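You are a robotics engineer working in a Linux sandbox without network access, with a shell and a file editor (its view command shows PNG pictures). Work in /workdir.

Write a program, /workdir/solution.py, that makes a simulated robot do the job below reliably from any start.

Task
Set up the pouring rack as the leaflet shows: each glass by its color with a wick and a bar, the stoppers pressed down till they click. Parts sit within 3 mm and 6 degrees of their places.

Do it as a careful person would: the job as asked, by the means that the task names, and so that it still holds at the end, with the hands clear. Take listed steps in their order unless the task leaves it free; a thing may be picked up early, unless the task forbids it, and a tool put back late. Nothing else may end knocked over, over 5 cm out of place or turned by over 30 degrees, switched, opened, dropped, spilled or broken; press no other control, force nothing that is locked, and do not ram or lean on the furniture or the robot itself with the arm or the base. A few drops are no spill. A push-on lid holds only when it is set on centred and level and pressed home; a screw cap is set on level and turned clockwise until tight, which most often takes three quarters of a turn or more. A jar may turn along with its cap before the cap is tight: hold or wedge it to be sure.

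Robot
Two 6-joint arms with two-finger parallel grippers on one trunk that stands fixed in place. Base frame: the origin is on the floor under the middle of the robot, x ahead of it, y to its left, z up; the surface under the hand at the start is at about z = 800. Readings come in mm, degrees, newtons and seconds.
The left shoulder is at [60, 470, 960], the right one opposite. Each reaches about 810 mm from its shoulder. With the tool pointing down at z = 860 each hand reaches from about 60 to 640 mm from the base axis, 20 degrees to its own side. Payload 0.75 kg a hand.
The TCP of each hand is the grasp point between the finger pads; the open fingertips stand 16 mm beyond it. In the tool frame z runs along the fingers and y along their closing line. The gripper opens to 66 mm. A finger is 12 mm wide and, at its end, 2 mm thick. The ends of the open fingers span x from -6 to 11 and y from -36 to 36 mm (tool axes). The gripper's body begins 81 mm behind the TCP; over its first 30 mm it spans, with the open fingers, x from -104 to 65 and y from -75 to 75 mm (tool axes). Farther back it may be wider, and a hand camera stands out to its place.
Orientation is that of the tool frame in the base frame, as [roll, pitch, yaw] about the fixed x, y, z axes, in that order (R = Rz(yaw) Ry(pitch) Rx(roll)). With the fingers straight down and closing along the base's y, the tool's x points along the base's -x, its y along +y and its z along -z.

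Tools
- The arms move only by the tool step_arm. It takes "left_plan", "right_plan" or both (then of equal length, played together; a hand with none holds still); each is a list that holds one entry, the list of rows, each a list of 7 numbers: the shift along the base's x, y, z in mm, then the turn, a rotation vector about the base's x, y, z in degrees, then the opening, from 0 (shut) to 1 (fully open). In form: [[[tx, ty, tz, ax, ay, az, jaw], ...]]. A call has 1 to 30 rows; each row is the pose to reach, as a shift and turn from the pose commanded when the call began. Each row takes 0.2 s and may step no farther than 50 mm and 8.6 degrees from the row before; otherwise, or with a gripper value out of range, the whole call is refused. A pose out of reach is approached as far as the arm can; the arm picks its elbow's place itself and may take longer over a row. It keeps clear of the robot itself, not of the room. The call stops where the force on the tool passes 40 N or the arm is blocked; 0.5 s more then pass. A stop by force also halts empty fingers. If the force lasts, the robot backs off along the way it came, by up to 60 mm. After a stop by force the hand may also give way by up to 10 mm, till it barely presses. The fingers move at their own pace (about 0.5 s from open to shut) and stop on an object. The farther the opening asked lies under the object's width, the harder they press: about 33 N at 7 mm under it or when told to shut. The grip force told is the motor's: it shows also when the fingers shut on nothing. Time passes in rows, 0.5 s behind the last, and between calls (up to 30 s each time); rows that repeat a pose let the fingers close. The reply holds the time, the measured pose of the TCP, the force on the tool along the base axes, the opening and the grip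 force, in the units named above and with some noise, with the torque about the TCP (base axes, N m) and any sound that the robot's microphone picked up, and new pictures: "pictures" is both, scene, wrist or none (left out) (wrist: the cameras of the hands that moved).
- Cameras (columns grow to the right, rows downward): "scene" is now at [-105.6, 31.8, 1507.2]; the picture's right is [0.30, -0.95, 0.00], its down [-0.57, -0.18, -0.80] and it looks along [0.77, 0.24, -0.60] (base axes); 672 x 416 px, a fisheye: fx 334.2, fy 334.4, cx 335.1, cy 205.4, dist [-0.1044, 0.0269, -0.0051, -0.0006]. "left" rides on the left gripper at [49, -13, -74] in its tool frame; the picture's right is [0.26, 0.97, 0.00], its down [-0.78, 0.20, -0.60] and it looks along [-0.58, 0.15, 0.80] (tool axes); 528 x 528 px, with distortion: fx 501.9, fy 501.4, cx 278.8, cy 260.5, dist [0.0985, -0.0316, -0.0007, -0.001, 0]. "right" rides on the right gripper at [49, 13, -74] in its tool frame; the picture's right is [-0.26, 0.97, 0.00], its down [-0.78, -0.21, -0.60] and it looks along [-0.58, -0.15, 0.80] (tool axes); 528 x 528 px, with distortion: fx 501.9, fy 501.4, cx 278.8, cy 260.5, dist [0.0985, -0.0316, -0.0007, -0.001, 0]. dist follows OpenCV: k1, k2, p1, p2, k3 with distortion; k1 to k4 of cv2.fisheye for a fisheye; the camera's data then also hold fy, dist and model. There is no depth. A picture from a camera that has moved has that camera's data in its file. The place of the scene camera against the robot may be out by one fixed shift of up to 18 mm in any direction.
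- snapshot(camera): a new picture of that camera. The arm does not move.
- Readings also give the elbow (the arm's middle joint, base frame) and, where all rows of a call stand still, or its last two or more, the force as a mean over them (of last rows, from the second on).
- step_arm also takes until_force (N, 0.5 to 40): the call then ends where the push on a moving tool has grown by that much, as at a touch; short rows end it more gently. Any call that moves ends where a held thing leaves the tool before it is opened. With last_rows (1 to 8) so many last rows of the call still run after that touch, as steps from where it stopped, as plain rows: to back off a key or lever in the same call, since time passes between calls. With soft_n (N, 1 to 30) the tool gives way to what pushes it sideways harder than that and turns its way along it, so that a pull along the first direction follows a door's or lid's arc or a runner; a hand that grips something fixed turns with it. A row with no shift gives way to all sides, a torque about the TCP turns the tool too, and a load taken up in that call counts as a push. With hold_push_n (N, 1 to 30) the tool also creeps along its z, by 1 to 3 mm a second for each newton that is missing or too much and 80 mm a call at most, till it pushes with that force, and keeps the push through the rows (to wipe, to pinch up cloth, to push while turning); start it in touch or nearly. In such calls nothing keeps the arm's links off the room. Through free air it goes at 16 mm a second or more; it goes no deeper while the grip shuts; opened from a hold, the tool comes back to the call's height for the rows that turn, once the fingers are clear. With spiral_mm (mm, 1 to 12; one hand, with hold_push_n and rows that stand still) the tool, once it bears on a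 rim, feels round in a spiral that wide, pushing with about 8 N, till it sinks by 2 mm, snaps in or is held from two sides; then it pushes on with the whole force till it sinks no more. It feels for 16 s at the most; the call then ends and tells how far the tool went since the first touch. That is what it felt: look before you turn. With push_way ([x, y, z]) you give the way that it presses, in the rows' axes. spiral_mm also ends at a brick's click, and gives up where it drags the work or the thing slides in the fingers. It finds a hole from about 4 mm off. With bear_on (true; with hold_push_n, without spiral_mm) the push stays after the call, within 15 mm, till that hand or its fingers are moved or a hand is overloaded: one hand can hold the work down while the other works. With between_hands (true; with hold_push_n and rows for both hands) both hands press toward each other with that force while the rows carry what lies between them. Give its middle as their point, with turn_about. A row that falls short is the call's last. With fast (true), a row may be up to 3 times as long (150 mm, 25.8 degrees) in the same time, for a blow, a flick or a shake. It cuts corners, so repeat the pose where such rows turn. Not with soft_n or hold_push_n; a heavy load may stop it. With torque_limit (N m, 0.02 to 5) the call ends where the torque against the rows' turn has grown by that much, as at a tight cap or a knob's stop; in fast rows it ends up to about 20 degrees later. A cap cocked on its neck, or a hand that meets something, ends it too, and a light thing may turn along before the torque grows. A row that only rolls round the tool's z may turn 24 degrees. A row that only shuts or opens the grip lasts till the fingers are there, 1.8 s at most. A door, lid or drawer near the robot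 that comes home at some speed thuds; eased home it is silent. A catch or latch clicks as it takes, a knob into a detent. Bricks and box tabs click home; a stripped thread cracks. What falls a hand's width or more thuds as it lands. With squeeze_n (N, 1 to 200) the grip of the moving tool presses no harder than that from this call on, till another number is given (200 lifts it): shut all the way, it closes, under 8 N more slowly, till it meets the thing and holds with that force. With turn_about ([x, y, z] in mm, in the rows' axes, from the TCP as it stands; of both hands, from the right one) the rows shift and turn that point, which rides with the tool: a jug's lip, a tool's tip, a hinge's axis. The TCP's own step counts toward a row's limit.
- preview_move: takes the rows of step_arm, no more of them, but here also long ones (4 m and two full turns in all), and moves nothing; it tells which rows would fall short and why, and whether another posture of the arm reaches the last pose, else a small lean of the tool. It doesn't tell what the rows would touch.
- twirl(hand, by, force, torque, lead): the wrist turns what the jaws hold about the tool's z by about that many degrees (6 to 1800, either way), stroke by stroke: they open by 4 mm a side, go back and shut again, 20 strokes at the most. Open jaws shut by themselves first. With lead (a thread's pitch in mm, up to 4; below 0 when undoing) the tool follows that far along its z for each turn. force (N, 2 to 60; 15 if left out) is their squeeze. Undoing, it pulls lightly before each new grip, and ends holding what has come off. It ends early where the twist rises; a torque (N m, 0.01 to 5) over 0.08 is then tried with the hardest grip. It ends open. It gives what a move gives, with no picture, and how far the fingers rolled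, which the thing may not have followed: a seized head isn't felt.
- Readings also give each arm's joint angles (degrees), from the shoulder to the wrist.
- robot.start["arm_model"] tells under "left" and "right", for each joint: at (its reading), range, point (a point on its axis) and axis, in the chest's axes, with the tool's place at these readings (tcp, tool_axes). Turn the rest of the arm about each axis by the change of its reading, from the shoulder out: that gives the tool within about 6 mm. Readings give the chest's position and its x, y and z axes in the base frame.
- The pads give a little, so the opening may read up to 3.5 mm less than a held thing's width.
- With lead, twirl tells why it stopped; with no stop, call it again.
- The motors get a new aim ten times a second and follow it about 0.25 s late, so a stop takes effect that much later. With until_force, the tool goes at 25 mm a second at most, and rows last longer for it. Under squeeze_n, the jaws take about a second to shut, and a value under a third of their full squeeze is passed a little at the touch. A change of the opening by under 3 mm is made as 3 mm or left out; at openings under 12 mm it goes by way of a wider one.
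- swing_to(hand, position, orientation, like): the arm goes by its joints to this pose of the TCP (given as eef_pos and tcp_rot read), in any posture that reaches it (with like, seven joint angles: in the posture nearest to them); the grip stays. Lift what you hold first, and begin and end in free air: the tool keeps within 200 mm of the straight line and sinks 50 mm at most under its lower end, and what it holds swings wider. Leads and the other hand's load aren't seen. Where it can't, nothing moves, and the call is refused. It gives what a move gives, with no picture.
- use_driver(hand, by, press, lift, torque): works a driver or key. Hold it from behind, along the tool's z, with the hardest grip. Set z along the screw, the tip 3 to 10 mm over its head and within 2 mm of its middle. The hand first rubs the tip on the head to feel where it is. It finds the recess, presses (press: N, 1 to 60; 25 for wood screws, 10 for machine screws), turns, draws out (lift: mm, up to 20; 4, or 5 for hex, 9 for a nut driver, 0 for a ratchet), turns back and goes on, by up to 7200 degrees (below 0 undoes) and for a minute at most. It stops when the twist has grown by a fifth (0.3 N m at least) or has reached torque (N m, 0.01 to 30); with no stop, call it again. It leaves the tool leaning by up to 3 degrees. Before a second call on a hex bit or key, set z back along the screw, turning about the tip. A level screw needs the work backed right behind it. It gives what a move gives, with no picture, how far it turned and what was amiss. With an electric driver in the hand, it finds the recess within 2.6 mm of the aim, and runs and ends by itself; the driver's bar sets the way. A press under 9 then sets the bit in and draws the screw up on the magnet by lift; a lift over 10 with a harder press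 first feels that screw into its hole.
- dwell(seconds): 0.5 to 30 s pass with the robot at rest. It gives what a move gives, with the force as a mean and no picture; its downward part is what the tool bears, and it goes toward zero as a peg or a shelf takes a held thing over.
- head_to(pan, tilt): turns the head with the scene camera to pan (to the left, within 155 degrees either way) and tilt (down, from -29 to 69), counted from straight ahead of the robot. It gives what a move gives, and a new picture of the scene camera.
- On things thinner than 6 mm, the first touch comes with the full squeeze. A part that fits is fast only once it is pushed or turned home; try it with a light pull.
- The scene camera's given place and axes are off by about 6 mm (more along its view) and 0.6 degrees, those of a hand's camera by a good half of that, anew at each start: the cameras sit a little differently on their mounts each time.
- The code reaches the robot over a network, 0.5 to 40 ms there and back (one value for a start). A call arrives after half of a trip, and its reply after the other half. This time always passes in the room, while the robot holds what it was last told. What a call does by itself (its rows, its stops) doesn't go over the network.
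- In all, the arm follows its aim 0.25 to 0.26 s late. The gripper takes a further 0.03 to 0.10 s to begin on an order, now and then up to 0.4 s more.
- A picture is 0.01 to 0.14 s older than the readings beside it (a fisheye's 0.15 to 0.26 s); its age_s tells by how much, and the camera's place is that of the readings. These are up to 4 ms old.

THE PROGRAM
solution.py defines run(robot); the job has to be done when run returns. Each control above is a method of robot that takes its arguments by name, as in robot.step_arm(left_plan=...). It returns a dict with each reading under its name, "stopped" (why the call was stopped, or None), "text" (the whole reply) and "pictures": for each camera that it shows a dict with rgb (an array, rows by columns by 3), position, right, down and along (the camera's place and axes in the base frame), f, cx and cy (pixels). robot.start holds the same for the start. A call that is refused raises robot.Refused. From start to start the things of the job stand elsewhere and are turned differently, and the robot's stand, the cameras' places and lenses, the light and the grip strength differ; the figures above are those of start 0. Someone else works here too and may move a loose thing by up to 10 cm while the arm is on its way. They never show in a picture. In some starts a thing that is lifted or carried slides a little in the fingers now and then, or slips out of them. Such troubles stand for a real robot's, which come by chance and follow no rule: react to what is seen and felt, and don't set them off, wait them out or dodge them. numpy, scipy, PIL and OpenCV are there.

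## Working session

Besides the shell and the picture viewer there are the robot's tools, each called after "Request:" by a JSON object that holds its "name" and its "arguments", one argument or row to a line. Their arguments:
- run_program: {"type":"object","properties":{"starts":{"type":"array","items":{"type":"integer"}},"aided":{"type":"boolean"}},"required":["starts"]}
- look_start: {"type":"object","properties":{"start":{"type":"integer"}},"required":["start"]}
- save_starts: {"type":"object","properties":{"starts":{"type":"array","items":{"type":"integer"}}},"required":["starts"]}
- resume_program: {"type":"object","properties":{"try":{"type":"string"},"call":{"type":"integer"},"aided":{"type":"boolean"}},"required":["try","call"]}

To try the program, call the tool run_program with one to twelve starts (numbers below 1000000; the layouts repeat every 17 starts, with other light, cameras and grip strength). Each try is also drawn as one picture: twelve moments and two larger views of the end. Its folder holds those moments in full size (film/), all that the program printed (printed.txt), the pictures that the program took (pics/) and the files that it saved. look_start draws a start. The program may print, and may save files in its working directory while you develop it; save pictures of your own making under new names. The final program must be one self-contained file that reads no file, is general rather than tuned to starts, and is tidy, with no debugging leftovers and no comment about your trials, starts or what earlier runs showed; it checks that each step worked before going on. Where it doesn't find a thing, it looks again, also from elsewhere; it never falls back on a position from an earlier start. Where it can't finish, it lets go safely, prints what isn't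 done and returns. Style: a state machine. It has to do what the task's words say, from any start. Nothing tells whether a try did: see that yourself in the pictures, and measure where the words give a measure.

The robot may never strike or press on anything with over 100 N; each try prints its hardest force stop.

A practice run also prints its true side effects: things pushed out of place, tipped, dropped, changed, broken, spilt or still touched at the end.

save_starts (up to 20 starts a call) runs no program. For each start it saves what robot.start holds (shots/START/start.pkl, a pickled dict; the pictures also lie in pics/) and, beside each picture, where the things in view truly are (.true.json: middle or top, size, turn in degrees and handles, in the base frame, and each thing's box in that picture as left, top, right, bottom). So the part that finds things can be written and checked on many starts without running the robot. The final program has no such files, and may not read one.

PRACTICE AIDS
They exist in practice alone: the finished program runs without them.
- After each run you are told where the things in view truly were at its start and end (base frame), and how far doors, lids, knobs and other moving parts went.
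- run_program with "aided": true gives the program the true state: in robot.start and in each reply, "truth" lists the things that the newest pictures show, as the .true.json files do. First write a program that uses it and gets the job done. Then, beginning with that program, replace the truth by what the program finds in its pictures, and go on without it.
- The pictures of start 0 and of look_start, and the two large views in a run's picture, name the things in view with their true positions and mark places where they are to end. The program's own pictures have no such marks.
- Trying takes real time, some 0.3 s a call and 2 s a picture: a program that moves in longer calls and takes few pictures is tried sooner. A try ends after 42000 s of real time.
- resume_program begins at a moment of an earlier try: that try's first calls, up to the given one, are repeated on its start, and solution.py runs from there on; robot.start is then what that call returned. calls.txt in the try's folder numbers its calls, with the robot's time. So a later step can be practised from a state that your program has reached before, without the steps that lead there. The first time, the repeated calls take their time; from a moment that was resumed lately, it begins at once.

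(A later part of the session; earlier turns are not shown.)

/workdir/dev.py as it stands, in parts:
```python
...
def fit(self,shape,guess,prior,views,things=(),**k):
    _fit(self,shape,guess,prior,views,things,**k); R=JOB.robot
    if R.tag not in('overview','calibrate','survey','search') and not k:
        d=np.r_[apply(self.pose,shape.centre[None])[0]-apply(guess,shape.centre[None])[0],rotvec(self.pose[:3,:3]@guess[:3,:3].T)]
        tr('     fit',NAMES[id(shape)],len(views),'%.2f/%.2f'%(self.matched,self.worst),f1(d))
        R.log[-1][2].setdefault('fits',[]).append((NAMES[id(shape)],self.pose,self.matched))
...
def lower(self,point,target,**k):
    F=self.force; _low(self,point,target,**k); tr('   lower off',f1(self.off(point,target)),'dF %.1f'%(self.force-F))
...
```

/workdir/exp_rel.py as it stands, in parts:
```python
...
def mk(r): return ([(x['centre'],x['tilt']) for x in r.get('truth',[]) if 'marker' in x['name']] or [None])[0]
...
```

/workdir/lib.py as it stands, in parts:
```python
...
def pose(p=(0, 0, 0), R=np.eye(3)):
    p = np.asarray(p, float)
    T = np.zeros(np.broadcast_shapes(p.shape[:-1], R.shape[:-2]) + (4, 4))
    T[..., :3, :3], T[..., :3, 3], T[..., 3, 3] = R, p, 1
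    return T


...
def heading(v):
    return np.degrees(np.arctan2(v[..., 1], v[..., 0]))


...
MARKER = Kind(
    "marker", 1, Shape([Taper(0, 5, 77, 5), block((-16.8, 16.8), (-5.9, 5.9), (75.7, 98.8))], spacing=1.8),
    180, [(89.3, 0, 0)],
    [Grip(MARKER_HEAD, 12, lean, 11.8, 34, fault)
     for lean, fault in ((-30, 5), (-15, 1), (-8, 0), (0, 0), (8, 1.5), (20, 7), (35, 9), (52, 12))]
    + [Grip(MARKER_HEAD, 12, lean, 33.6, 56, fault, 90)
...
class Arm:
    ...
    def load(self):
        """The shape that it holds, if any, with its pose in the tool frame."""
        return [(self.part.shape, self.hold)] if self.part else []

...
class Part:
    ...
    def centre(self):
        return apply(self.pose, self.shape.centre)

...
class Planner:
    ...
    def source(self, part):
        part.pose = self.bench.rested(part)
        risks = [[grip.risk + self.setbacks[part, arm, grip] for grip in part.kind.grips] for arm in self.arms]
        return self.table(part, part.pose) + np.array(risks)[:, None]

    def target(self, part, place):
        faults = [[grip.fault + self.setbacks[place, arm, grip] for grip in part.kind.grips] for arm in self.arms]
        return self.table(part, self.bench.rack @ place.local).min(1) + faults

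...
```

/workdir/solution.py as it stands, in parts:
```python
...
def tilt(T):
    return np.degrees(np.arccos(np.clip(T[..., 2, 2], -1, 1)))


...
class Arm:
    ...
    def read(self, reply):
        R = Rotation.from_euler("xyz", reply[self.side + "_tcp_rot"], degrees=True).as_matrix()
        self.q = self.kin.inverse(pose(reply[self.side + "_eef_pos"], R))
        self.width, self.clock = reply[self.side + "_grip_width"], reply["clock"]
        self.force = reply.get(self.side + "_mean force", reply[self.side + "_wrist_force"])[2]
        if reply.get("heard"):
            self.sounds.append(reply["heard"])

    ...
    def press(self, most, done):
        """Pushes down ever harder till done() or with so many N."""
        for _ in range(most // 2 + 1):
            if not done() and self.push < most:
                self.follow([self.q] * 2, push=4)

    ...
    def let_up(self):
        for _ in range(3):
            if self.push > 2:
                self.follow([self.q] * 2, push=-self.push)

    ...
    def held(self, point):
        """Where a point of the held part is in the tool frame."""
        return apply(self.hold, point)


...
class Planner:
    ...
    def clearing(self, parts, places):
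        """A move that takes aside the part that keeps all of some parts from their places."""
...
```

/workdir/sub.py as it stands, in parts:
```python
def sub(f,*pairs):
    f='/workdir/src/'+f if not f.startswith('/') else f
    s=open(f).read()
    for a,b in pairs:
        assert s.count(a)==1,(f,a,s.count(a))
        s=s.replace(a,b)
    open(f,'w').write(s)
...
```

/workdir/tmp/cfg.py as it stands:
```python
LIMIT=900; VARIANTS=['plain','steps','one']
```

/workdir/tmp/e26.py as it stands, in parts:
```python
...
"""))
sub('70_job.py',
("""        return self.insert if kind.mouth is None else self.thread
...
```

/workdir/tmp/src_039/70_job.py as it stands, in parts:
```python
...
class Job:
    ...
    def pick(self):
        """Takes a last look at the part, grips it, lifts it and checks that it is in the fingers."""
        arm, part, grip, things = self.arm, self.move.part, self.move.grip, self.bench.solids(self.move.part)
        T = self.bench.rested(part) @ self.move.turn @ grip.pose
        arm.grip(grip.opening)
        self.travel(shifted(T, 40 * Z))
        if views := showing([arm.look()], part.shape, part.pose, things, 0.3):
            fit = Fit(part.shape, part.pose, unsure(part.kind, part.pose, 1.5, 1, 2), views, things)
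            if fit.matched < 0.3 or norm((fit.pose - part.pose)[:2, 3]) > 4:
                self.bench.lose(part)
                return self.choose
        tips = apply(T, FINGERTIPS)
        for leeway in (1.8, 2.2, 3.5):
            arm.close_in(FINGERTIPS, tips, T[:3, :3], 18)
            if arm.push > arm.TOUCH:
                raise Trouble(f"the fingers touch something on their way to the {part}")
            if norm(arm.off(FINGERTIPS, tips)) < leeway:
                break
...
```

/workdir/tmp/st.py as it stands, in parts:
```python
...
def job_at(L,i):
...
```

```bash
cd /workdir/tmp && cat st.py && cat ../dev.py && cat ../rec.py && cat judge.py && ls ../runs/040_start2040 ../runs/039_start91 && cat ../exp_rel.py
```

```text
"""job_at(run,i): the Job as it stood after call i"""
import sys,os; sys.path.insert(0,'/workdir'); sys.path.insert(0,'/workdir/tmp')
from dv import *
from scipy.optimize import least_squares
class Fake:
    class Refused(Exception): pass
    def __init__(s,start): s.start=start
def cal_params(L,arm):
    for n,kw,r,t in L[::-1]:
        if 'cal' in r: return r['cal'][arm.side]
    rows=[]
    for n,kw,r,t in L:
        if r.get('side')==arm.side and t not in('overview','calibrate') and 'tool' in r:
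            arm.read(r); rows.append((arm.q,r['tool']))
    q,T=map(np.array,zip(*rows[::3]))
    p=least_squares(lambda p:np.r_[untwist(inv(T)@arm.cal.tool(q,p)).ravel(),1e-3*p],np.zeros(24)).x
    r=[r for n,kw,r,t in L if 'cam' in r and arm.side in r['pictures'] and t!='calibrate'][-1]
    p[18:]=untwist(inv(arm.cal.nominal_mount)@inv(r['tool'])@r['cam']); return p
def job_at(L,i):
    J=Job(Fake(L[0][2])); b=J.bench
    for arm in J.arms:
        arm.cal.params=cal_params(L,arm)
        arm.read([r for n,kw,r,t in L[:i+1] if arm.side+'_eef_pos' in r][-1]); arm.sounds=[]
    J.arm=[a for a in J.arms if a.side==[r['side'] for n,kw,r,t in L[:i+1] if 'side' in r][-1]][0]
    B=[r['bench'] for n,kw,r,t in L[:i+1] if 'bench' in r][-1]; b.rack,b.mats,b.leaflet=B['rack'],B['mats'],B['leaflet']
    for (k,T,s),placed in zip(B['parts'],B['placed']):
        p=Part(KIND[k],T); p.seat=s; b.parts.append(p)
        if placed:
            pl=min((pl for st in J.steps for pl in st if pl.kind is p.kind),key=lambda pl:norm((b.rack@pl.local-T)[:3,3])); pl.part=p; p.place=pl
    return J
REPLAY=None
import time,builtins
TRACE=open('trace.txt','w')
def tr(*a): print(*a,file=TRACE,flush=True)
def f1(v): return '['+' '.join('%.1f'%x for x in np.ravel(v))+']'
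_look=Arm.look
def look(self):
    n=len(self.robot.log); tk=self.taken
    try: return _look(self)
    finally:
        self.robot.log[n][2].update(cam=self.tool@self.cal.mount(),tool=self.tool,width=self.width,hold=self.hold,held=self.part and self.part.kind.name)
        if self.part: tr('   hold@%d'%n,f1(untwist(self.hold@JOB.move.grip.pose)),'w',self.width,'SLIDE' if self.taken is not tk else '')
Arm.look=look
_fit=Fit.__init__
NAMES={id(RACK):'rack',id(MAT):'mat',id(LEAFLET):'leaflet',**{id(k.shape):k.name for k in KINDS}}
def fit(self,shape,guess,prior,views,things=(),**k):
    _fit(self,shape,guess,prior,views,things,**k); R=JOB.robot
    if R.tag not in('overview','calibrate','survey','search') and not k:
        d=np.r_[apply(self.pose,shape.centre[None])[0]-apply(guess,shape.centre[None])[0],rotvec(self.pose[:3,:3]@guess[:3,:3].T)]
        tr('     fit',NAMES[id(shape)],len(views),'%.2f/%.2f'%(self.matched,self.worst),f1(d))
        R.log[-1][2].setdefault('fits',[]).append((NAMES[id(shape)],self.pose,self.matched))
Fit.__init__=fit
_ci=Arm.close_in
def close_in(self,point,target,R,height):
    _ci(self,point,target,R,height); tr('   close_in off',f1(self.off(point,target)),'rot',f1(rotvec(self.tool[:3,:3]@R.T)),'F',self.force,'q',self.q.round())
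Arm.close_in=close_in
_cmd=Arm.command
def command(self,rows,rest=2,**how):
    try: _cmd(self,rows,rest,**how)
    finally:
        r=self.robot.log[-1][2]; r.update(tool=self.tool,side=self.side)
        if how: tr('   cmd@%d'%(len(self.robot.log)-1),'spiral F',self.force)
        if r.get('heard'): tr('   cmd@%d'%(len(self.robot.log)-1),r.get('heard'),'F',self.force)
Arm.command=command
_low=Arm.lower
def lower(self,point,target,**k):
    F=self.force; _low(self,point,target,**k); tr('   lower off',f1(self.off(point,target)),'dF %.1f'%(self.force-F))
Arm.lower=lower
_add=Calibration.add
def add(self,q,known,seen,cov):
    self.errs=getattr(self,'errs',[])+[norm(untwist(inv(known)@self.tool(q)@self.mount()@seen)[:3])]
    _add(self,q,known,seen,cov)
Calibration.add=add
def traced(name):
    f=getattr(Job,name)
    def g(self):
        self.robot.tag=name; t=time.process_time(); n=len(self.robot.log); m=self.move
        tr(f'{name}@{n-1}',*([m.part,m.arm.side,'w%.0f lean'%m.grip.width,round(np.degrees(np.arctan2(m.grip.pose[2,0],-m.grip.pose[2,2]))),'from',m.part.centre.round(),'tilt',tilt(m.part.pose).round(),'to',m.place or m.to[:3,3].round()] if name=='locate' else []))
        try: return f(self)
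        except Trouble as e: tr('TROUBLE',name,len(self.robot.log)-1,e); raise
        except Exception as e:
            import traceback; tr('TROUBLE EXC',name,traceback.format_exc()); print('EXC',traceback.format_exc()[-600:]); raise
        finally:
            self.robot.log[-1][2]['bench']=dict(rack=self.bench.rack,mats=list(self.bench.mats),leaflet=self.bench.leaflet,parts=[(p.kind.name,p.pose,p.seat) for p in self.bench.parts if not p.held],placed=[bool(p.place) for p in self.bench.parts if not p.held])
            self.robot.log[-1][2]['cal']={a.side:a.cal.params for a in self.arms}
            if name=='calibrate': tr('  ',*[f1(getattr(a.cal,'errs',[])) for a in self.arms])
            if time.process_time()-t>8: tr('   cpu %.0f'%(time.process_time()-t))
    g.__name__=name
    setattr(Job,name,g)
for name in 'overview calibrate survey choose locate pick carry thread slide insert probe seat release verify inspect recover search audit finish put_down let_go'.split():
    if hasattr(Job,name): traced(name)
def run(robot):
    global JOB
    R=Rec(robot,REPLAY); JOB=Job(R)
    try: JOB.run()
    finally:
        R.save(); import resource; print('calls',len(R.log),'cpu %.0f'%time.process_time(),'MB',resource.getrusage(0).ru_maxrss>>10)
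import pickle,glob,json
class Rec:
    """dev: records all replies; replays those of an earlier run up to a call"""
    def __init__(s,robot,replay=None):
        s.robot=robot; s.start=robot.start; s.Refused=robot.Refused; s.tag=''; s.old=[]
        if replay:
            d=f'/workdir/runs/{replay[0]}'; s.old=pickle.load(open(d+'/log.pkl','rb'))[:replay[1]+1]; s.start=s.old[0][2]
            s.index=[(json.load(open(j)),j[:-4]+'png') for j in glob.glob(d+'/pics/*.json') if 'true' not in j]
        s.log=[('start',{},dict(s.start),'')]
    def full(s,p):
        return p if 'rgb' in p else {**p,'rgb':cv2.imread([f for j,f in s.index if j['position']==list(p['position']) and j.get('age_s')==p.get('age_s')][0])[...,::-1].copy()}
    def __getattr__(s,name):
        def call(**kw):
            if len(s.log)<len(s.old):
                n,_,r,_=s.old[len(s.log)]; assert n==name,(len(s.log),n,name)
                r={**r,'pictures':{k:s.full(p) for k,p in r.get('pictures',{}).items()}}
            else: r=getattr(s.robot,name)(**kw)
            lean={k:{**{a:b for a,b in p.items() if a!='rgb'},'jpg':1} for k,p in r.get('pictures',{}).items()}
            s.log.append((name,kw,{**r,'pictures':lean},s.tag)); return r
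        return call
    def save(s): pickle.dump(s.log,open('log.pkl','wb'))
np.set_printoptions(suppress=True,linewidth=200,precision=2)
"""judge.py RUNS (aided): the whole job against the last true states"""
from st import *
HEIGHT={'glass':849,'wick':871,'bar':882,'stopper':896,'marker':865.5}
for run in sys.argv[1:]:
    L=load(run); last={}; rack=rack0=None; bad=[]; snaps=0; worst={}
    for i,(n,kw,r,t) in enumerate(L):
        snaps+=r.get('heard')=='snap'
        if r.get('heard') not in (None,'','snap'): bad.append(f"heard {r['heard']}@{i}")
        for x in r.get('truth',[]):
            if x['name']=='pouring rack': rack=x; rack0=rack0 or x
        if rack is None: continue
        T=upright(rack['centre'],rack['yaw']+90)
        for x in r.get('truth',[]):
            k=x['name'].split()[-1]
            if k not in KIND: continue
            p=apply(inv(T),np.array([x['centre']]))[0]; s=tuple(int(v) for v in np.sign(p[:2])*48*(k!='marker'))
            if norm(p[:2]-s)<12: last[k,s]=(norm(p[:2]-s),x['centre'][2]-HEIGHT[k],x['tilt'],wrap(x['yaw']-rack['yaw'],180),x['name'].split()[0],i)
    for k in HEIGHT:
        for seat,s in (SEATS if k!='marker' else {'':(0,0)}).items():
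            if (k,s) not in last: bad.append(f'no {seat} {k}'); continue
            e,h,tl,yaw,name,i=last[k,s]; worst[k]=max(worst.get(k,0),np.hypot(e,h))
            if np.hypot(e,h)>3 or tl>6 or k in('bar','marker') and abs(yaw)>6: bad.append(f'{seat} {k} {e:.1f} h{h} t{tl} y{yaw}')
            if k=='glass' and name!=seat: bad.append(f'{name} in {seat}')
            if i<len(L)-40: bad.append(f'({seat} {k} last seen @{i})')
    print(run.split('/')[-1],'snaps',snaps,'rack moved %.0f'%norm(np.subtract(rack['centre'],rack0['centre'])),' '.join(f'{k[0]}{v:.1f}' for k,v in worst.items()),'OK' if not bad else bad)
../runs/039_start91:
calls.txt
film
film.png
log.pkl
pics
printed.txt
solution.py
trace.txt

../runs/040_start2040:
calls.txt
film
film.png
pics
printed.txt
solution.py
# dev: the marker is set down again and again, with several ways of letting go
RNG=np.random.default_rng(5); CYC=[0]; Job.TIME_LIMIT=9000
def mk(r): return ([(x['centre'],x['tilt']) for x in r.get('truth',[]) if 'marker' in x['name']] or [None])[0]
def choose(self):
    b,pl=self.bench,self.planner; self.move=None; self.troubles=0; self.robot.tag='choose'
    if len(self.robot.log)>LIMIT: return None
    if b.missing()[MARKER]: return self.search
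    b.lost.clear(); ms=[p for p in b.loose() if p.kind is MARKER]
    if not ms: return None
    m=ms[0]; pl.setbacks.clear()
    if tilt(m.pose)>25: self.move=pl.next_move([m],self.steps[-1])
    else:
        for a in self.arms:
            for g in MARKER.grips: pl.setbacks[m,a,g]=RNG.uniform(0,4)+20*(a.side=='left')
        self.move=pl.aside(m)
    return self.locate if self.move else None
choose.__name__='choose'; Job.choose=choose
def release(self):
    arm,move,L=self.arm,self.move,self.robot.log; self.robot.tag='release'
    v=VARIANTS[CYC[0]%len(VARIANTS)]; CYC[0]+=1; n=len(L)-1; before=mk(L[-1][2]); push=arm.push
    off=arm.off(arm.held(0*Z),move.to[:3,3]); tl=tilt(arm.tool@arm.hold); w=arm.width; arm.part_with()
    if v=='steps': arm.grip(w+3.2); arm.grip(w+6.5)
    if v=='one': arm.grip(w+4)
    mid=mk(L[-1][2]); arm.grip(move.grip.opening); after=mk(L[-1][2]); arm.rise(45); end=mk(L[-1][2])
    if tilt(move.to)<20:
        tr('REL',v,n,'w%.0f'%move.grip.width,'lean',round(np.degrees(np.arctan2(np.hypot(*move.grip.pose[:2,2]),-move.grip.pose[2,2]))),'push %.1f'%push,'off',f1(off),'tilt %.1f'%tl,'true',[x and x[1] for x in (before,mid,after,end)],'z',before and before[0][2]-move.to[2,3],'FELL' if not end or end[1]>10 else '')
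    return self.choose
release.__name__='release'; Job.release=release
```

```bash
cd /workdir && for r in runs/037_* runs/038_* runs/039_*; do s=${r##*start}; echo "$r L$((s%17)) $(grep -c 'pick' $r/trace.txt) $(grep -i 'marker' $r/trace.txt | grep -i -E 'move|choose' | cut -c1-170 | head -4 | tr '\n' '|')"; done | cut -c1-520
```

```text
runs/037_start68 L0 18 
runs/037_start69 L1 19 
runs/037_start70 L2 18 
runs/037_start71 L3 18 
runs/037_start72 L4 18 
runs/037_start73 L5 18 
runs/037_start74 L6 23 
runs/037_start75 L7 25 
runs/037_start76 L8 18 
runs/037_start77 L9 21 
runs/037_start78 L10 21 
runs/037_start79 L11 20 
runs/038_start89 L4 21 
runs/038_start92 L7 22 
runs/038_start95 L10 20 
runs/039_start106 L4 23 
runs/039_start109 L7 25 
runs/039_start80 L12 18 
runs/039_start81 L13 18 
runs/039_start82 L14 19 
runs/039_start83 L15 19 
runs/039_start84 L16 20 
runs/039_start86 L1 18 
runs/039_start87 L2 17 
runs/039_start88 L3 17 
runs/039_start90 L5 21 
runs/039_start91 L6 24 
```

```bash
cd /workdir && for r in runs/037_* runs/038_* runs/039_*; do s=${r##*start}; echo "$r L$((s%17)) $(grep '^locate.*marker' $r/trace.txt | cut -c7-110 | head -4 | tr '\n' '|')"; done | cut -c6-420 | sort -k2.2n; grep marker tmp/truth_all.txt | head -20
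```

```text
037_start68 L0 @822 marker right w34 lean 24 from [ 414. -219.  857.] tilt 0.0 to marker|
037_start69 L1 @936 marker right w34 lean 12 from [ 394. -525.  858.] tilt 1.0 to marker|
037_start70 L2 @795 marker right w34 lean 19 from [ 376. -233.  857.] tilt 0.0 to marker|
037_start71 L3 @809 marker right w34 lean 19 from [ 377. -154.  858.] tilt 0.0 to marker|
037_start72 L4 
037_start73 L5 @823 marker right w34 lean 24 from [ 489. -100.  849.] tilt 0.0 to marker|
037_start74 L6 @951 marker right w34 lean 12 from [ 320. -343.  857.] tilt 0.0 to marker|
037_start75 L7 
037_start76 L8 @798 marker right w34 lean 12 from [ 469. -426.  857.] tilt 0.0 to marker|
037_start77 L9 @849 marker right w34 lean 12 from [ 515. -256.  858.] tilt 0.0 to marker|@908 marker right w12 lean -8 from [ 419. -100.  865.] tilt 3.0 to marker|
037_start78 L10 @908 marker right w12 lean 0 from [ 462. -182.  857.] tilt 0.0 to [ 470. -260.  808.]|@986 marker right w34 lean 12 from [ 469. -261.  857.] tilt 1.0 to marker|
037_start79 L11 @850 marker right w12 lean -15 from [ 340. -257.  849.] tilt 0.0 to [ 530. -270.  808.]|@923 marker right w12 lean -8 from [ 530. -270.  857.] tilt 1.0 to marker|
038_start89 L4 @886 marker right w34 lean 12 from [ 393. -427.  857.] tilt 1.0 to marker|
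038_start92 L7 @948 marker right w34 lean 12 from [ 408. -546.  858.] tilt 0.0 to marker|
038_start95 L10 @869 marker right w34 lean 12 from [ 453. -189.  857.] tilt 0.0 to marker|
039_start106 L4 @952 marker right w34 lean 12 from [ 393. -441.  857.] tilt 0.0 to marker|
039_start109 L7 @1033 marker right w34 lean 12 from [ 410. -540.  858.] tilt 0.0 to marker|
039_start80 L12 @813 marker right w34 lean 12 from [ 440. -443.  857.] tilt 0.0 to marker|
039_start81 L13 @846 marker right w12 lean -8 from [ 393. -497.  849.] tilt 0.0 to marker|
039_start82 L14 @894 marker right w34 lean 12 from [ 417. -218.  857.] tilt 0.0 to marker|
039_start83 L15 @860 marker right w34 lean 12 from [ 399. -175.  857.] tilt 0.0 to marker|
039_start84 L16 @895 marker right w34 lean 12 from [ 342. -367.  857.] tilt 0.0 to marker|
039_start86 L1 @861 marker right w34 lean 12 from [ 390. -537.  857.] tilt 0.0 to marker|
039_start87 L2 @800 marker right w34 lean 19 from [ 368. -249.  857.] tilt 0.0 to marker|
039_start88 L3 @786 marker right w34 lean 19 from [ 359. -165.  857.] tilt 0.0 to marker|
039_start90 L5 @843 marker right w34 lean 24 from [510. -96. 849.] tilt 0.0 to marker|@871 marker right w34 lean 24 from [509. -96. 849.] tilt 0.0 to marker|@899 marker right w34 lean 24 from [508. -96. 849.] tilt 0.0 to marker|@927 marker right w34 lean 24 from [508. -96. 849.] tilt 0.0 to marker|
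039_start91 L6 @815 marker right w12 lean 0 from [ 338. -326.  857.] tilt 0.0 to [ 450. -310.  808.]|@917 marker right w34 lean 12 from [ 449. -310.  858.] tilt 0.0 to marker|@937 marker right w34 lean 90 from [ 399. -277.  814.] tilt 90.0 to [ 415. -275.  813.]|@962 marker right w34 lean 42 from [ 449. -310.  815.] tilt 88.0 to [ 430. -340.  808.]|
    scent marker [411.0, -228.0, 857.0] [34.0, 12.0, 99.0] 51.0 0 [808.0, 907.0]
    scent marker [400.0, -531.0, 857.0] [34.0, 12.0, 99.0] -180.0 0 [808.0, 907.0]
    scent marker [373.0, -248.0, 857.0] [34.0, 12.0, 99.0] 37.0 0 [808.0, 907.0]
    scent marker [352.0, -158.0, 857.0] [34.0, 12.0, 99.0] 132.0 0 [808.0, 907.0]
    scent marker [389.0, -431.0, 857.0] [34.0, 12.0, 99.0] -38.0 0 [808.0, 907.0]
    scent marker [484.0, -106.0, 849.0] [34.0, 12.0, 99.0] 124.0 0 [800.0, 899.0]
    scent marker [329.0, -327.0, 857.0] [34.0, 12.0, 99.0] 64.0 0 [808.0, 907.0]
    scent marker [414.0, -549.0, 857.0] [34.0, 12.0, 99.0] -127.0 0 [808.0, 907.0]
    scent marker [461.0, -420.0, 857.0] [34.0, 12.0, 99.0] 55.0 0 [808.0, 907.0]
    scent marker [523.0, -244.0, 857.0] [34.0, 12.0, 99.0] 156.0 0 [808.0, 907.0]
    scent marker [446.0, -185.0, 857.0] [34.0, 12.0, 99.0] -96.0 0 [808.0, 907.0]
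    scent marker [321.0, -271.0, 849.0] [34.0, 12.0, 99.0] 126.0 0 [800.0, 899.0]
    scent marker [413.0, -444.0, 857.0] [34.0, 12.0, 99.0] -1.0 0 [808.0, 907.0]
    scent marker [384.0, -490.0, 849.0] [34.0, 12.0, 99.0] 79.0 0 [800.0, 899.0]
    scent marker [423.0, -223.0, 857.0] [34.0, 12.0, 99.0] 98.0 0 [808.0, 907.0]
    scent marker [409.0, -182.0, 857.0] [34.0, 12.0, 99.0] -36.0 0 [808.0, 907.0]
    scent marker [336.0, -370.0, 857.0] [34.0, 12.0, 99.0] 13.0 0 [808.0, 907.0]
```

```bash
cd /workdir/tmp && export OMP_NUM_THREADS=1 OPENBLAS_NUM_THREADS=1 && cat > mc.py <<'E'
from st import *
for run in sys.argv[1:]:
    L=load(run)
    i=[int(l.split('@')[1].split()[0]) for l in open(f'../runs/{run}/trace.txt') if l.startswith('locate') and 'marker' in l]
    if not i: continue
    J=job_at(L,i[0]); pl=J.planner
    m=[p for p in J.bench.parts if p.kind is MARKER][0]; place=J.steps[-1][0]
    S=pl.source(m).min(1); T=pl.target(m,place)
    print(run,'L%d'%(int(run.split('start')[1])%17),m.centre.round(),'yaw %.0f'%heading(m.pose[:3,0]),'direct %.1f'%(S+T).min(),'src %.1f tgt %.1f'%(S.min(),T.min()))
    if (S+T).min()>4:
        print('   S',S[1][:16].round(1)); print('   T',T[1][:16].round(1))
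E
python3 mc.py $(cd ../runs; ls -d 037_* 038_* 039_*); sed -n '/^locate@843/,/^locate@927/p' ../runs/039_start90/trace.txt | cut -c1-140 | head -50
```

```text
037_start68 L0 [ 414. -219.  857.] yaw 52 direct 3.5 src 0.1 tgt 0.3
037_start69 L1 [ 394. -525.  858.] yaw 1 direct 0.3 src 0.1 tgt 0.1
037_start70 L2 [ 376. -233.  857.] yaw 38 direct 1.1 src 0.1 tgt 0.2
037_start71 L3 [ 377. -154.  858.] yaw 133 direct 1.3 src 0.2 tgt 0.2
037_start73 L5 [ 489. -100.  849.] yaw 125 direct 4.2 src 0.3 tgt 0.9
   S [0.4 0.4 0.5 0.6 0.5 0.4 0.4 0.4 0.3 0.3 0.3 0.8 1.7 1.4 1.2 0.7]
   T [ 5.9  inf  inf  inf  inf  7.6 10.4  inf  6.3  inf  inf  inf  inf  inf  3.   9.7]
037_start74 L6 [ 320. -343.  857.] yaw 67 direct 0.4 src 0.2 tgt 0.2
037_start76 L8 [ 469. -426.  857.] yaw 55 direct 0.4 src 0.1 tgt 0.2
037_start77 L9 [ 515. -256.  858.] yaw 157 direct 0.4 src 0.1 tgt 0.2
037_start78 L10 [ 462. -182.  857.] yaw 84 direct 0.9 src 0.1 tgt 0.8
037_start79 L11 [ 340. -257.  849.] yaw 126 direct 0.4 src 0.1 tgt 0.2
038_start89 L4 [ 393. -427.  857.] yaw 141 direct 0.3 src 0.2 tgt 0.2
038_start92 L7 [ 408. -546.  858.] yaw 53 direct 0.3 src 0.2 tgt 0.2
038_start95 L10 [ 453. -189.  857.] yaw 84 direct 0.9 src 0.1 tgt 0.8
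039_start106 L4 [ 393. -441.  857.] yaw 141 direct 0.3 src 0.2 tgt 0.2
039_start109 L7 [ 410. -540.  858.] yaw 53 direct 0.3 src 0.2 tgt 0.2
039_start80 L12 [ 440. -443.  857.] yaw -2 direct 0.6 src 0.1 tgt 0.5
039_start81 L13 [ 393. -497.  849.] yaw 80 direct 0.4 src 0.2 tgt 0.2
039_start82 L14 [ 417. -218.  857.] yaw 100 direct 0.4 src 0.2 tgt 0.3
039_start83 L15 [ 399. -175.  857.] yaw 143 direct 0.6 src 0.1 tgt 0.4
039_start84 L16 [ 342. -367.  857.] yaw 13 direct 0.3 src 0.2 tgt 0.2
039_start86 L1 [ 390. -537.  857.] yaw 0 direct 0.3 src 0.1 tgt 0.1
039_start87 L2 [ 368. -249.  857.] yaw 37 direct 1.2 src 0.1 tgt 0.2
039_start88 L3 [ 359. -165.  857.] yaw 132 direct 1.3 src 0.2 tgt 0.2
039_start90 L5 [510. -96. 849.] yaw 125 direct 4.1 src 0.3 tgt 0.9
   S [0.4 0.4 0.5 0.6 0.5 0.4 0.3 0.4 0.3 0.3 0.4 0.9 1.5 1.2 1.1 0.7]
   T [6.  inf inf inf inf 7.6 inf inf 6.2 inf inf inf inf inf 3.  9.5]
039_start91 L6 [ 338. -326.  857.] yaw 65 direct 0.4 src 0.1 tgt 0.2
locate@843 marker right w34 lean 24 from [510. -96. 849.] tilt 0.0 to marker
     fit marker 2 0.91/0.88 [-1.3 0.2 0.0 -0.1 0.4 -0.7]
pick@850
     fit marker 1 0.96/0.96 [-2.2 -1.3 -0.2 -1.6 2.4 0.0]
choose@853
search@853
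choose@871
locate@871 marker right w34 lean 24 from [509. -96. 849.] tilt 0.0 to marker
     fit marker 2 0.91/0.88 [-0.3 -0.4 -0.5 -0.0 0.5 -0.1]
pick@878
     fit marker 1 0.96/0.96 [-2.0 -1.0 -0.0 -1.6 2.3 0.2]
choose@881
search@881
choose@899
locate@899 marker right w34 lean 24 from [508. -96. 849.] tilt 0.0 to marker
     fit marker 2 0.91/0.88 [-0.3 0.0 0.1 -0.2 0.6 -0.0]
pick@906
     fit marker 1 0.95/0.95 [-2.0 -1.6 -0.4 -1.3 2.2 0.2]
choose@909
search@909
choose@927
locate@927 marker right w34 lean 24 from [508. -96. 849.] tilt 0.0 to marker
```

```bash
cd /workdir && grep -h ^REL runs/043_*/trace.txt | cut -c5-130; sed -n '/^locate@927/,$p' runs/039_start90/trace.txt | cut -c1-110 | head -12
```

```text
plain 136 w12 lean 20 push -0.2 off [0.1 0.6 -0.4] tilt 0.6 true [1, 1, 1, 1] z 50.0 
steps 161 w12 lean 52 push -0.1 off [0.2 -0.5 0.9] tilt 0.3 true [0, 0, 0, 0] z 50.0 
one 187 w34 lean 15 push 0.4 off [0.7 -0.5 -0.5] tilt 0.2 true [0, 0, 0, 0] z 51.0 
plain 212 w34 lean 12 push 1.6 off [1.2 0.5 0.5] tilt 0.2 true [0, 0, 0, 0] z 50.0 
steps 237 w12 lean 20 push 0.2 off [0.9 0.1 -0.8] tilt 0.4 true [1, 1, 1, 1] z 51.0 
one 263 w12 lean 35 push 1.3 off [0.5 0.1 0.6] tilt 0.9 true [0, 1, 2, 1] z 50.0 
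plain 292 w12 lean 30 push -0.2 off [-1.1 2.0 -0.9] tilt 0.7 true [1, 1, 0, 0] z 50.0 
steps 319 w12 lean 8 push 0.4 off [0.8 -0.4 -0.0] tilt 0.3 true [0, 0, 1, 1] z 51.0 
one 346 w12 lean 15 push 0.7 off [-1.9 -0.3 -0.3] tilt 0.1 true [1, 1, 1, 0] z 50.0 
plain 374 w12 lean 8 push 0.1 off [1.2 0.0 0.6] tilt 0.5 true [1, 1, 1, 0] z 50.0 
steps 400 w34 lean 19 push -1.3 off [2.6 1.9 0.1] tilt 1.3 true [1, 1, 1, 1] z 50.0 
one 427 w12 lean 20 push 0.1 off [0.2 0.9 0.4] tilt 0.3 true [0, 2, 2, 2] z 50.0 
plain 454 w12 lean 20 push -0.2 off [0.3 0.1 -0.5] tilt 0.2 true [0, 0, 88, 81] z 51.0 FELL
steps 677 w34 lean 52 push 0.8 off [0.7 -0.3 0.5] tilt 0.6 true [1, 0, 0, 0] z 50.0 
one 707 w34 lean 19 push -0.4 off [1.2 0.2 -0.6] tilt 0.0 true [0, 1, 1, 1] z 51.0 
plain 736 w12 lean 30 push 0.7 off [0.9 -0.3 -0.2] tilt 0.1 true [1, 1, 1, 0] z 50.0 
steps 762 w12 lean 20 push -0.0 off [-0.2 -0.1 0.1] tilt 0.3 true [0, 1, 0, 0] z 50.0 
one 788 w12 lean 8 push 0.4 off [1.4 -0.5 -0.4] tilt 0.4 true [1, 0, 1, 0] z 50.0 
plain 814 w12 lean 30 push 0.5 off [1.2 0.2 -0.2] tilt 0.3 true [1, 1, 1, 1] z 50.0 
steps 840 w12 lean 0 push 0.2 off [0.1 -0.4 -0.6] tilt 0.4 true [1, 3, 3, 3] z 51.0 
one 866 w34 lean 12 push -0.1 off [0.0 -0.9 -0.6] tilt 0.2 true [1, 1, 1, 0] z 51.0 
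plain 893 w34 lean 19 push 0.4 off [0.0 0.7 0.2] tilt 0.4 true [1, 1, 0, 0] z 50.0 
steps 918 w12 lean 20 push 0.1 off [1.3 -0.0 0.3] tilt 0.8 true [1, 0, 1, 1] z 50.0 
plain 135 w12 lean 20 push -0.3 off [0.4 -0.4 0.2] tilt 0.5 true [1, 1, 0, 1] z 50.0 
steps 159 w12 lean 52 push -0.1 off [0.3 0.1 0.3] tilt 0.5 true [1, 2, 2, 2] z 50.0 
one 185 w34 lean 15 push -0.0 off [-0.3 0.1 -0.3] tilt 0.3 true [1, 1, 0, 1] z 52.0 
plain 210 w34 lean 12 push -0.2 off [-0.9 0.1 -0.4] tilt 0.4 true [1, 1, 1, 0] z 51.0 
steps 235 w12 lean 20 push -0.3 off [-0.4 0.2 0.3] tilt 0.4 true [1, 0, 0, 1] z 50.0 
one 287 w12 lean 0 push -0.1 off [-0.6 -0.5 -0.7] tilt 0.5 true [1, 2, 81, 81] z 51.0 FELL
plain 134 w12 lean 20 push -0.0 off [-0.7 0.7 -0.5] tilt 0.5 true [1, 1, 1, 0] z 50.0 
steps 160 w12 lean 52 push -0.1 off [-0.0 -0.3 -0.6] tilt 0.3 true [0, 1, 1, 1] z 50.0 
one 186 w34 lean 15 push 0.7 off [0.9 0.2 -0.7] tilt 0.5 true [0, 1, 0, 0] z 50.0 
plain 211 w34 lean 12 push 1.7 off [-0.5 -1.0 0.1] tilt 0.2 true [0, 0, 0, 0] z 49.0 
steps 236 w12 lean 20 push -0.4 off [-0.7 -0.1 -0.3] tilt 0.4 true [1, 0, 0, 0] z 50.0 
one 262 w12 lean 35 push 0.4 off [0.5 0.2 0.3] tilt 0.2 true [1, 1, 0, 0] z 50.0 
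plain 289 w12 lean 0 push 0.1 off [0.1 -0.4 -0.0] tilt 0.4 true [1, 1, 0, 1] z 50.0 
steps 313 w12 lean 8 push 0.6 off [-0.5 -0.3 -1.3] tilt 0.1 true [1, 1, 1, 1] z 51.0 
one 340 w12 lean 15 push 1.3 off [-0.6 -0.5 -0.2] tilt 0.8 true [0, 0, 0, 0] z 50.0 
plain 367 w12 lean 8 push -1.1 off [2.4 0.4 -0.4] tilt 0.3 true [0, 0, 0, 1] z 50.0 
steps 391 w34 lean 19 push 0.1 off [-0.3 0.2 -0.5] tilt 0.3 true [0, 2, 3, 3] z 50.0 
one 418 w12 lean 20 push 1.7 off [-0.4 0.6 -0.1] tilt 0.3 true [0, 1, 0, 1] z 49.0 
plain 443 w12 lean 20 push 0.1 off [0.2 0.5 -0.5] tilt 0.3 true [1, 1, 1, 0] z 50.0 
steps 469 w12 lean 8 push -1.3 off [-0.8 -2.8 -0.7] tilt 0.7 true [1, 1, 6, 90] z 50.0 FELL
one 534 w34 lean 52 push 1.0 off [1.2 -0.3 -0.4] tilt 0.5 true [1, 6, 87, 87] z 50.0 FELL
plain 139 w12 lean 20 push -0.3 off [0.1 -1.8 -0.4] tilt 0.3 true [1, 1, 2, 1] z 50.0 
steps 163 w12 lean 52 push 0.4 off [-0.4 0.4 -0.8] tilt 1.1 true [1, 3, 3, 3] z 50.0 
one 189 w34 lean 15 push 0.3 off [-0.3 -1.3 -1.2] tilt 0.2 true [0, 0, 0, 0] z 51.0 
plain 215 w34 lean 12 push 0.5 off [-0.1 -1.0 -0.2] tilt 0.7 true [0, 0, 1, 1] z 50.0 
steps 241 w12 lean 20 push 0.4 off [0.6 -1.5 -0.8] tilt 0.5 true [1, 0, 0, 0] z 50.0 
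one 267 w12 lean 35 push 1.1 off [-1.5 0.0 -0.0] tilt 0.4 true [1, 1, 1, 1] z 50.0 
plain 294 w12 lean 0 push 0.0 off [-0.3 -0.4 -0.4] tilt 0.7 true [1, 1, 0, 0] z 50.0 
steps 320 w12 lean 8 push 0.0 off [0.6 -0.3 0.3] tilt 0.1 true [0, 0, 0, 0] z 50.0 
one 347 w12 lean 15 push 0.7 off [-1.5 0.1 -0.5] tilt 0.6 true [0, 1, 1, 1] z 50.0 
plain 374 w12 lean 8 push -0.2 off [0.1 0.1 -0.4] tilt 0.2 true [0, 0, 0, 0] z 51.0 
steps 398 w34 lean 19 push 0.0 off [-0.5 0.2 -0.6] tilt 0.5 true [1, 1, 2, 2] z 50.0 
one 425 w12 lean 20 push 1.4 off [-0.2 -0.2 -0.9] tilt 0.5 true [1, 0, 0, 0] z 50.0 
plain 451 w12 lean 20 push 0.5 off [1.1 -0.2 0.0] tilt 0.8 true [1, 1, 1, 1] z 50.0 
steps 475 w12 lean 8 push 0.5 off [-0.2 0.1 -0.0] tilt 0.2 true [0, 0, 0, 0] z 50.0 
one 501 w34 lean 19 push 0.5 off [0.7 -0.1 -0.3] tilt 0.5 true [0, 0, 0, 0] z 50.0 
plain 526 w34 lean 12 push 1.5 off [0.4 -0.1 0.1] tilt 0.3 true [1, 1, 1, 0] z 50.0 
steps 551 w12 lean 20 push 0.8 off [-0.3 0.8 -0.2] tilt 0.8 true [1, 0, 1, 0] z 50.0 
one 577 w12 lean 8 push 0.1 off [-0.6 -0.4 -0.5] tilt 0.3 true [1, 0, 2, 2] z 50.0 
plain 604 w12 lean 30 push 0.2 off [0.4 -1.1 -1.1] tilt 0.7 true [1, 1, 2, 0] z 50.0 
steps 631 w12 lean 0 push 0.9 off [0.4 0.5 0.1] tilt 0.6 true [0, 0, 0, 0] z 50.0 
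one 657 w34 lean 12 push 0.4 off [-0.2 0.3 0.2] tilt 0.8 true [1, 3, 3, 3] z 50.0 
plain 682 w34 lean 19 push -0.2 off [1.4 0.6 -0.6] tilt 0.2 true [0, 0, 0, 0] z 50.0 
steps 709 w12 lean 20 push 1.9 off [0.5 -0.2 -0.1] tilt 0.3 true [0, 0, 0, 0] z 50.0 
one 736 w12 lean 0 push 0.2 off [-0.6 -0.2 -0.1] tilt 0.4 true [0, 0, 0, 0] z 50.0 
plain 761 w34 lean 12 push 2.0 off [0.5 -0.4 -0.2] tilt 0.2 true [1, 1, 0, 1] z 50.0 
steps 786 w12 lean 8 push -0.1 off [-0.6 -0.6 -0.2] tilt 0.5 true [0, 0, 0, 0] z 50.0 
one 814 w34 lean 24 push 0.9 off [-0.2 0.4 -0.1] tilt 0.1 true [1, 1, 1, 1] z 50.0 
plain 839 w34 lean 8 push 1.8 off [-0.5 -0.2 0.3] tilt 0.5 true [0, 0, 0, 0] z 50.0 
steps 863 w12 lean 15 push 1.4 off [-1.4 0.0 0.0] tilt 0.3 true [1, 0, 0, 0] z 50.0 
one 889 w34 lean 0 push -0.0 off [0.2 -0.8 -0.5] tilt 0.4 true [0, 0, 0, 0] z 51.0 
plain 915 w12 lean 8 push 0.4 off [-0.8 0.1 -0.6] tilt 0.2 true [0, 0, 0, 0] z 50.0 
plain 161 w12 lean 52 push 0.0 off [0.9 -0.7 -0.3] tilt 0.4 true [0, 0, 7, 86] z 50.0 FELL
locate@927 marker right w34 lean 24 from [508. -96. 849.] tilt 0.0 to marker
     fit marker 2 0.86/0.83 [-0.4 0.1 -0.3 0.1 0.1 -0.1]
pick@934
     fit marker 1 0.89/0.89 [0.6 0.1 0.7 0.1 -0.3 0.1]
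   close_in off [-0.3 -0.2 0.1] rot [0.1 -0.1 -0.2] F 1.74 q [  40.   29.   85.   -0.   42. -165.]
   hold@944 [0.1 0.0 -0.2 -0.0 0.4 -0.2] w 33.0 
carry@944
   hold@946 [0.0 0.0 -0.1 0.0 0.3 -0.2] w 33.0 
   hold@948 [0.1 0.0 -0.2 -0.1 0.3 -0.2] w 33.0 
     fit rack 2 0.87/0.85 [-0.4 -0.4 -0.1 0.0 -0.0 -0.0]
probe@948
   close_in off [0.7 1.1 -2.2] rot [-0.0 0.1 -0.1] F 1.4 q [  58.   48.   45.  -17.   76. -113.]
```

```bash
cd /workdir && cp -r src tmp/src_040
python3 - <<'E'
from sub import *
sub('70_job.py',("""            if fit.matched < 0.3 or norm((fit.pose - part.pose)[:2, 3]) > 4:
""","""            if fit.matched < 0.3 or norm((fit.pose @ inv(part.pose) @ T - T)[:2, 3]) > 4:
"""))
E
python3 - <<'E'
s=open('/workdir/exp_rel.py').read()
s=s.replace("""    v=VARIANTS[CYC[0]%len(VARIANTS)]; CYC[0]+=1; n=len(L)-1; before=mk(L[-1][2]); push=arm.push
""","""    v=VARIANTS[CYC[0]%len(VARIANTS)]; CYC[0]+=1
    if tilt(move.to)<20:
        if v[:3]=='low': arm.lower(arm.held(0*Z),move.to[:3,3]-float(v[3:])*Z,step=1.3)
        if v=='firm': arm.press(3,lambda:False)
        top=arm.push; arm.let_up()
    n=len(L)-1; before=mk(L[-1][2]); push=arm.push
""").replace("'push %.1f'%push","'push %.1f %.1f'%(top,push)")
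open('/workdir/exp_rel.py','w').write(s)
E
echo "LIMIT=1100; VARIANTS=['low2','low3.3','firm']" > tmp/cfg.py; python3 build.py rec.py dev.py tmp/cfg.py exp_rel.py; python3 -m pyflakes solution.py 2>/dev/null | head; tail -22 solution.py | cut -c1-160
```

```text
    else:
        for a in self.arms:
            for g in MARKER.grips: pl.setbacks[m,a,g]=RNG.uniform(0,4)+20*(a.side=='left')
        self.move=pl.aside(m)
    return self.locate if self.move else None
choose.__name__='choose'; Job.choose=choose
def release(self):
    arm,move,L=self.arm,self.move,self.robot.log; self.robot.tag='release'
    v=VARIANTS[CYC[0]%len(VARIANTS)]; CYC[0]+=1
    if tilt(move.to)<20:
        if v[:3]=='low': arm.lower(arm.held(0*Z),move.to[:3,3]-float(v[3:])*Z,step=1.3)
        if v=='firm': arm.press(3,lambda:False)
        top=arm.push; arm.let_up()
    n=len(L)-1; before=mk(L[-1][2]); push=arm.push
    off=arm.off(arm.held(0*Z),move.to[:3,3]); tl=tilt(arm.tool@arm.hold); w=arm.width; arm.part_with()
    if v=='steps': arm.grip(w+3.2); arm.grip(w+6.5)
    if v=='one': arm.grip(w+4)
    mid=mk(L[-1][2]); arm.grip(move.grip.opening); after=mk(L[-1][2]); arm.rise(45); end=mk(L[-1][2])
    if tilt(move.to)<20:
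        tr('REL',v,n,'w%.0f'%move.grip.width,'lean',round(np.degrees(np.arctan2(np.hypot(*move.grip.pose[:2,2]),-move.grip.pose[2,2]))),'push %.1f %.1f'%(top,pu
    return self.choose
release.__name__='release'; Job.release=release
```

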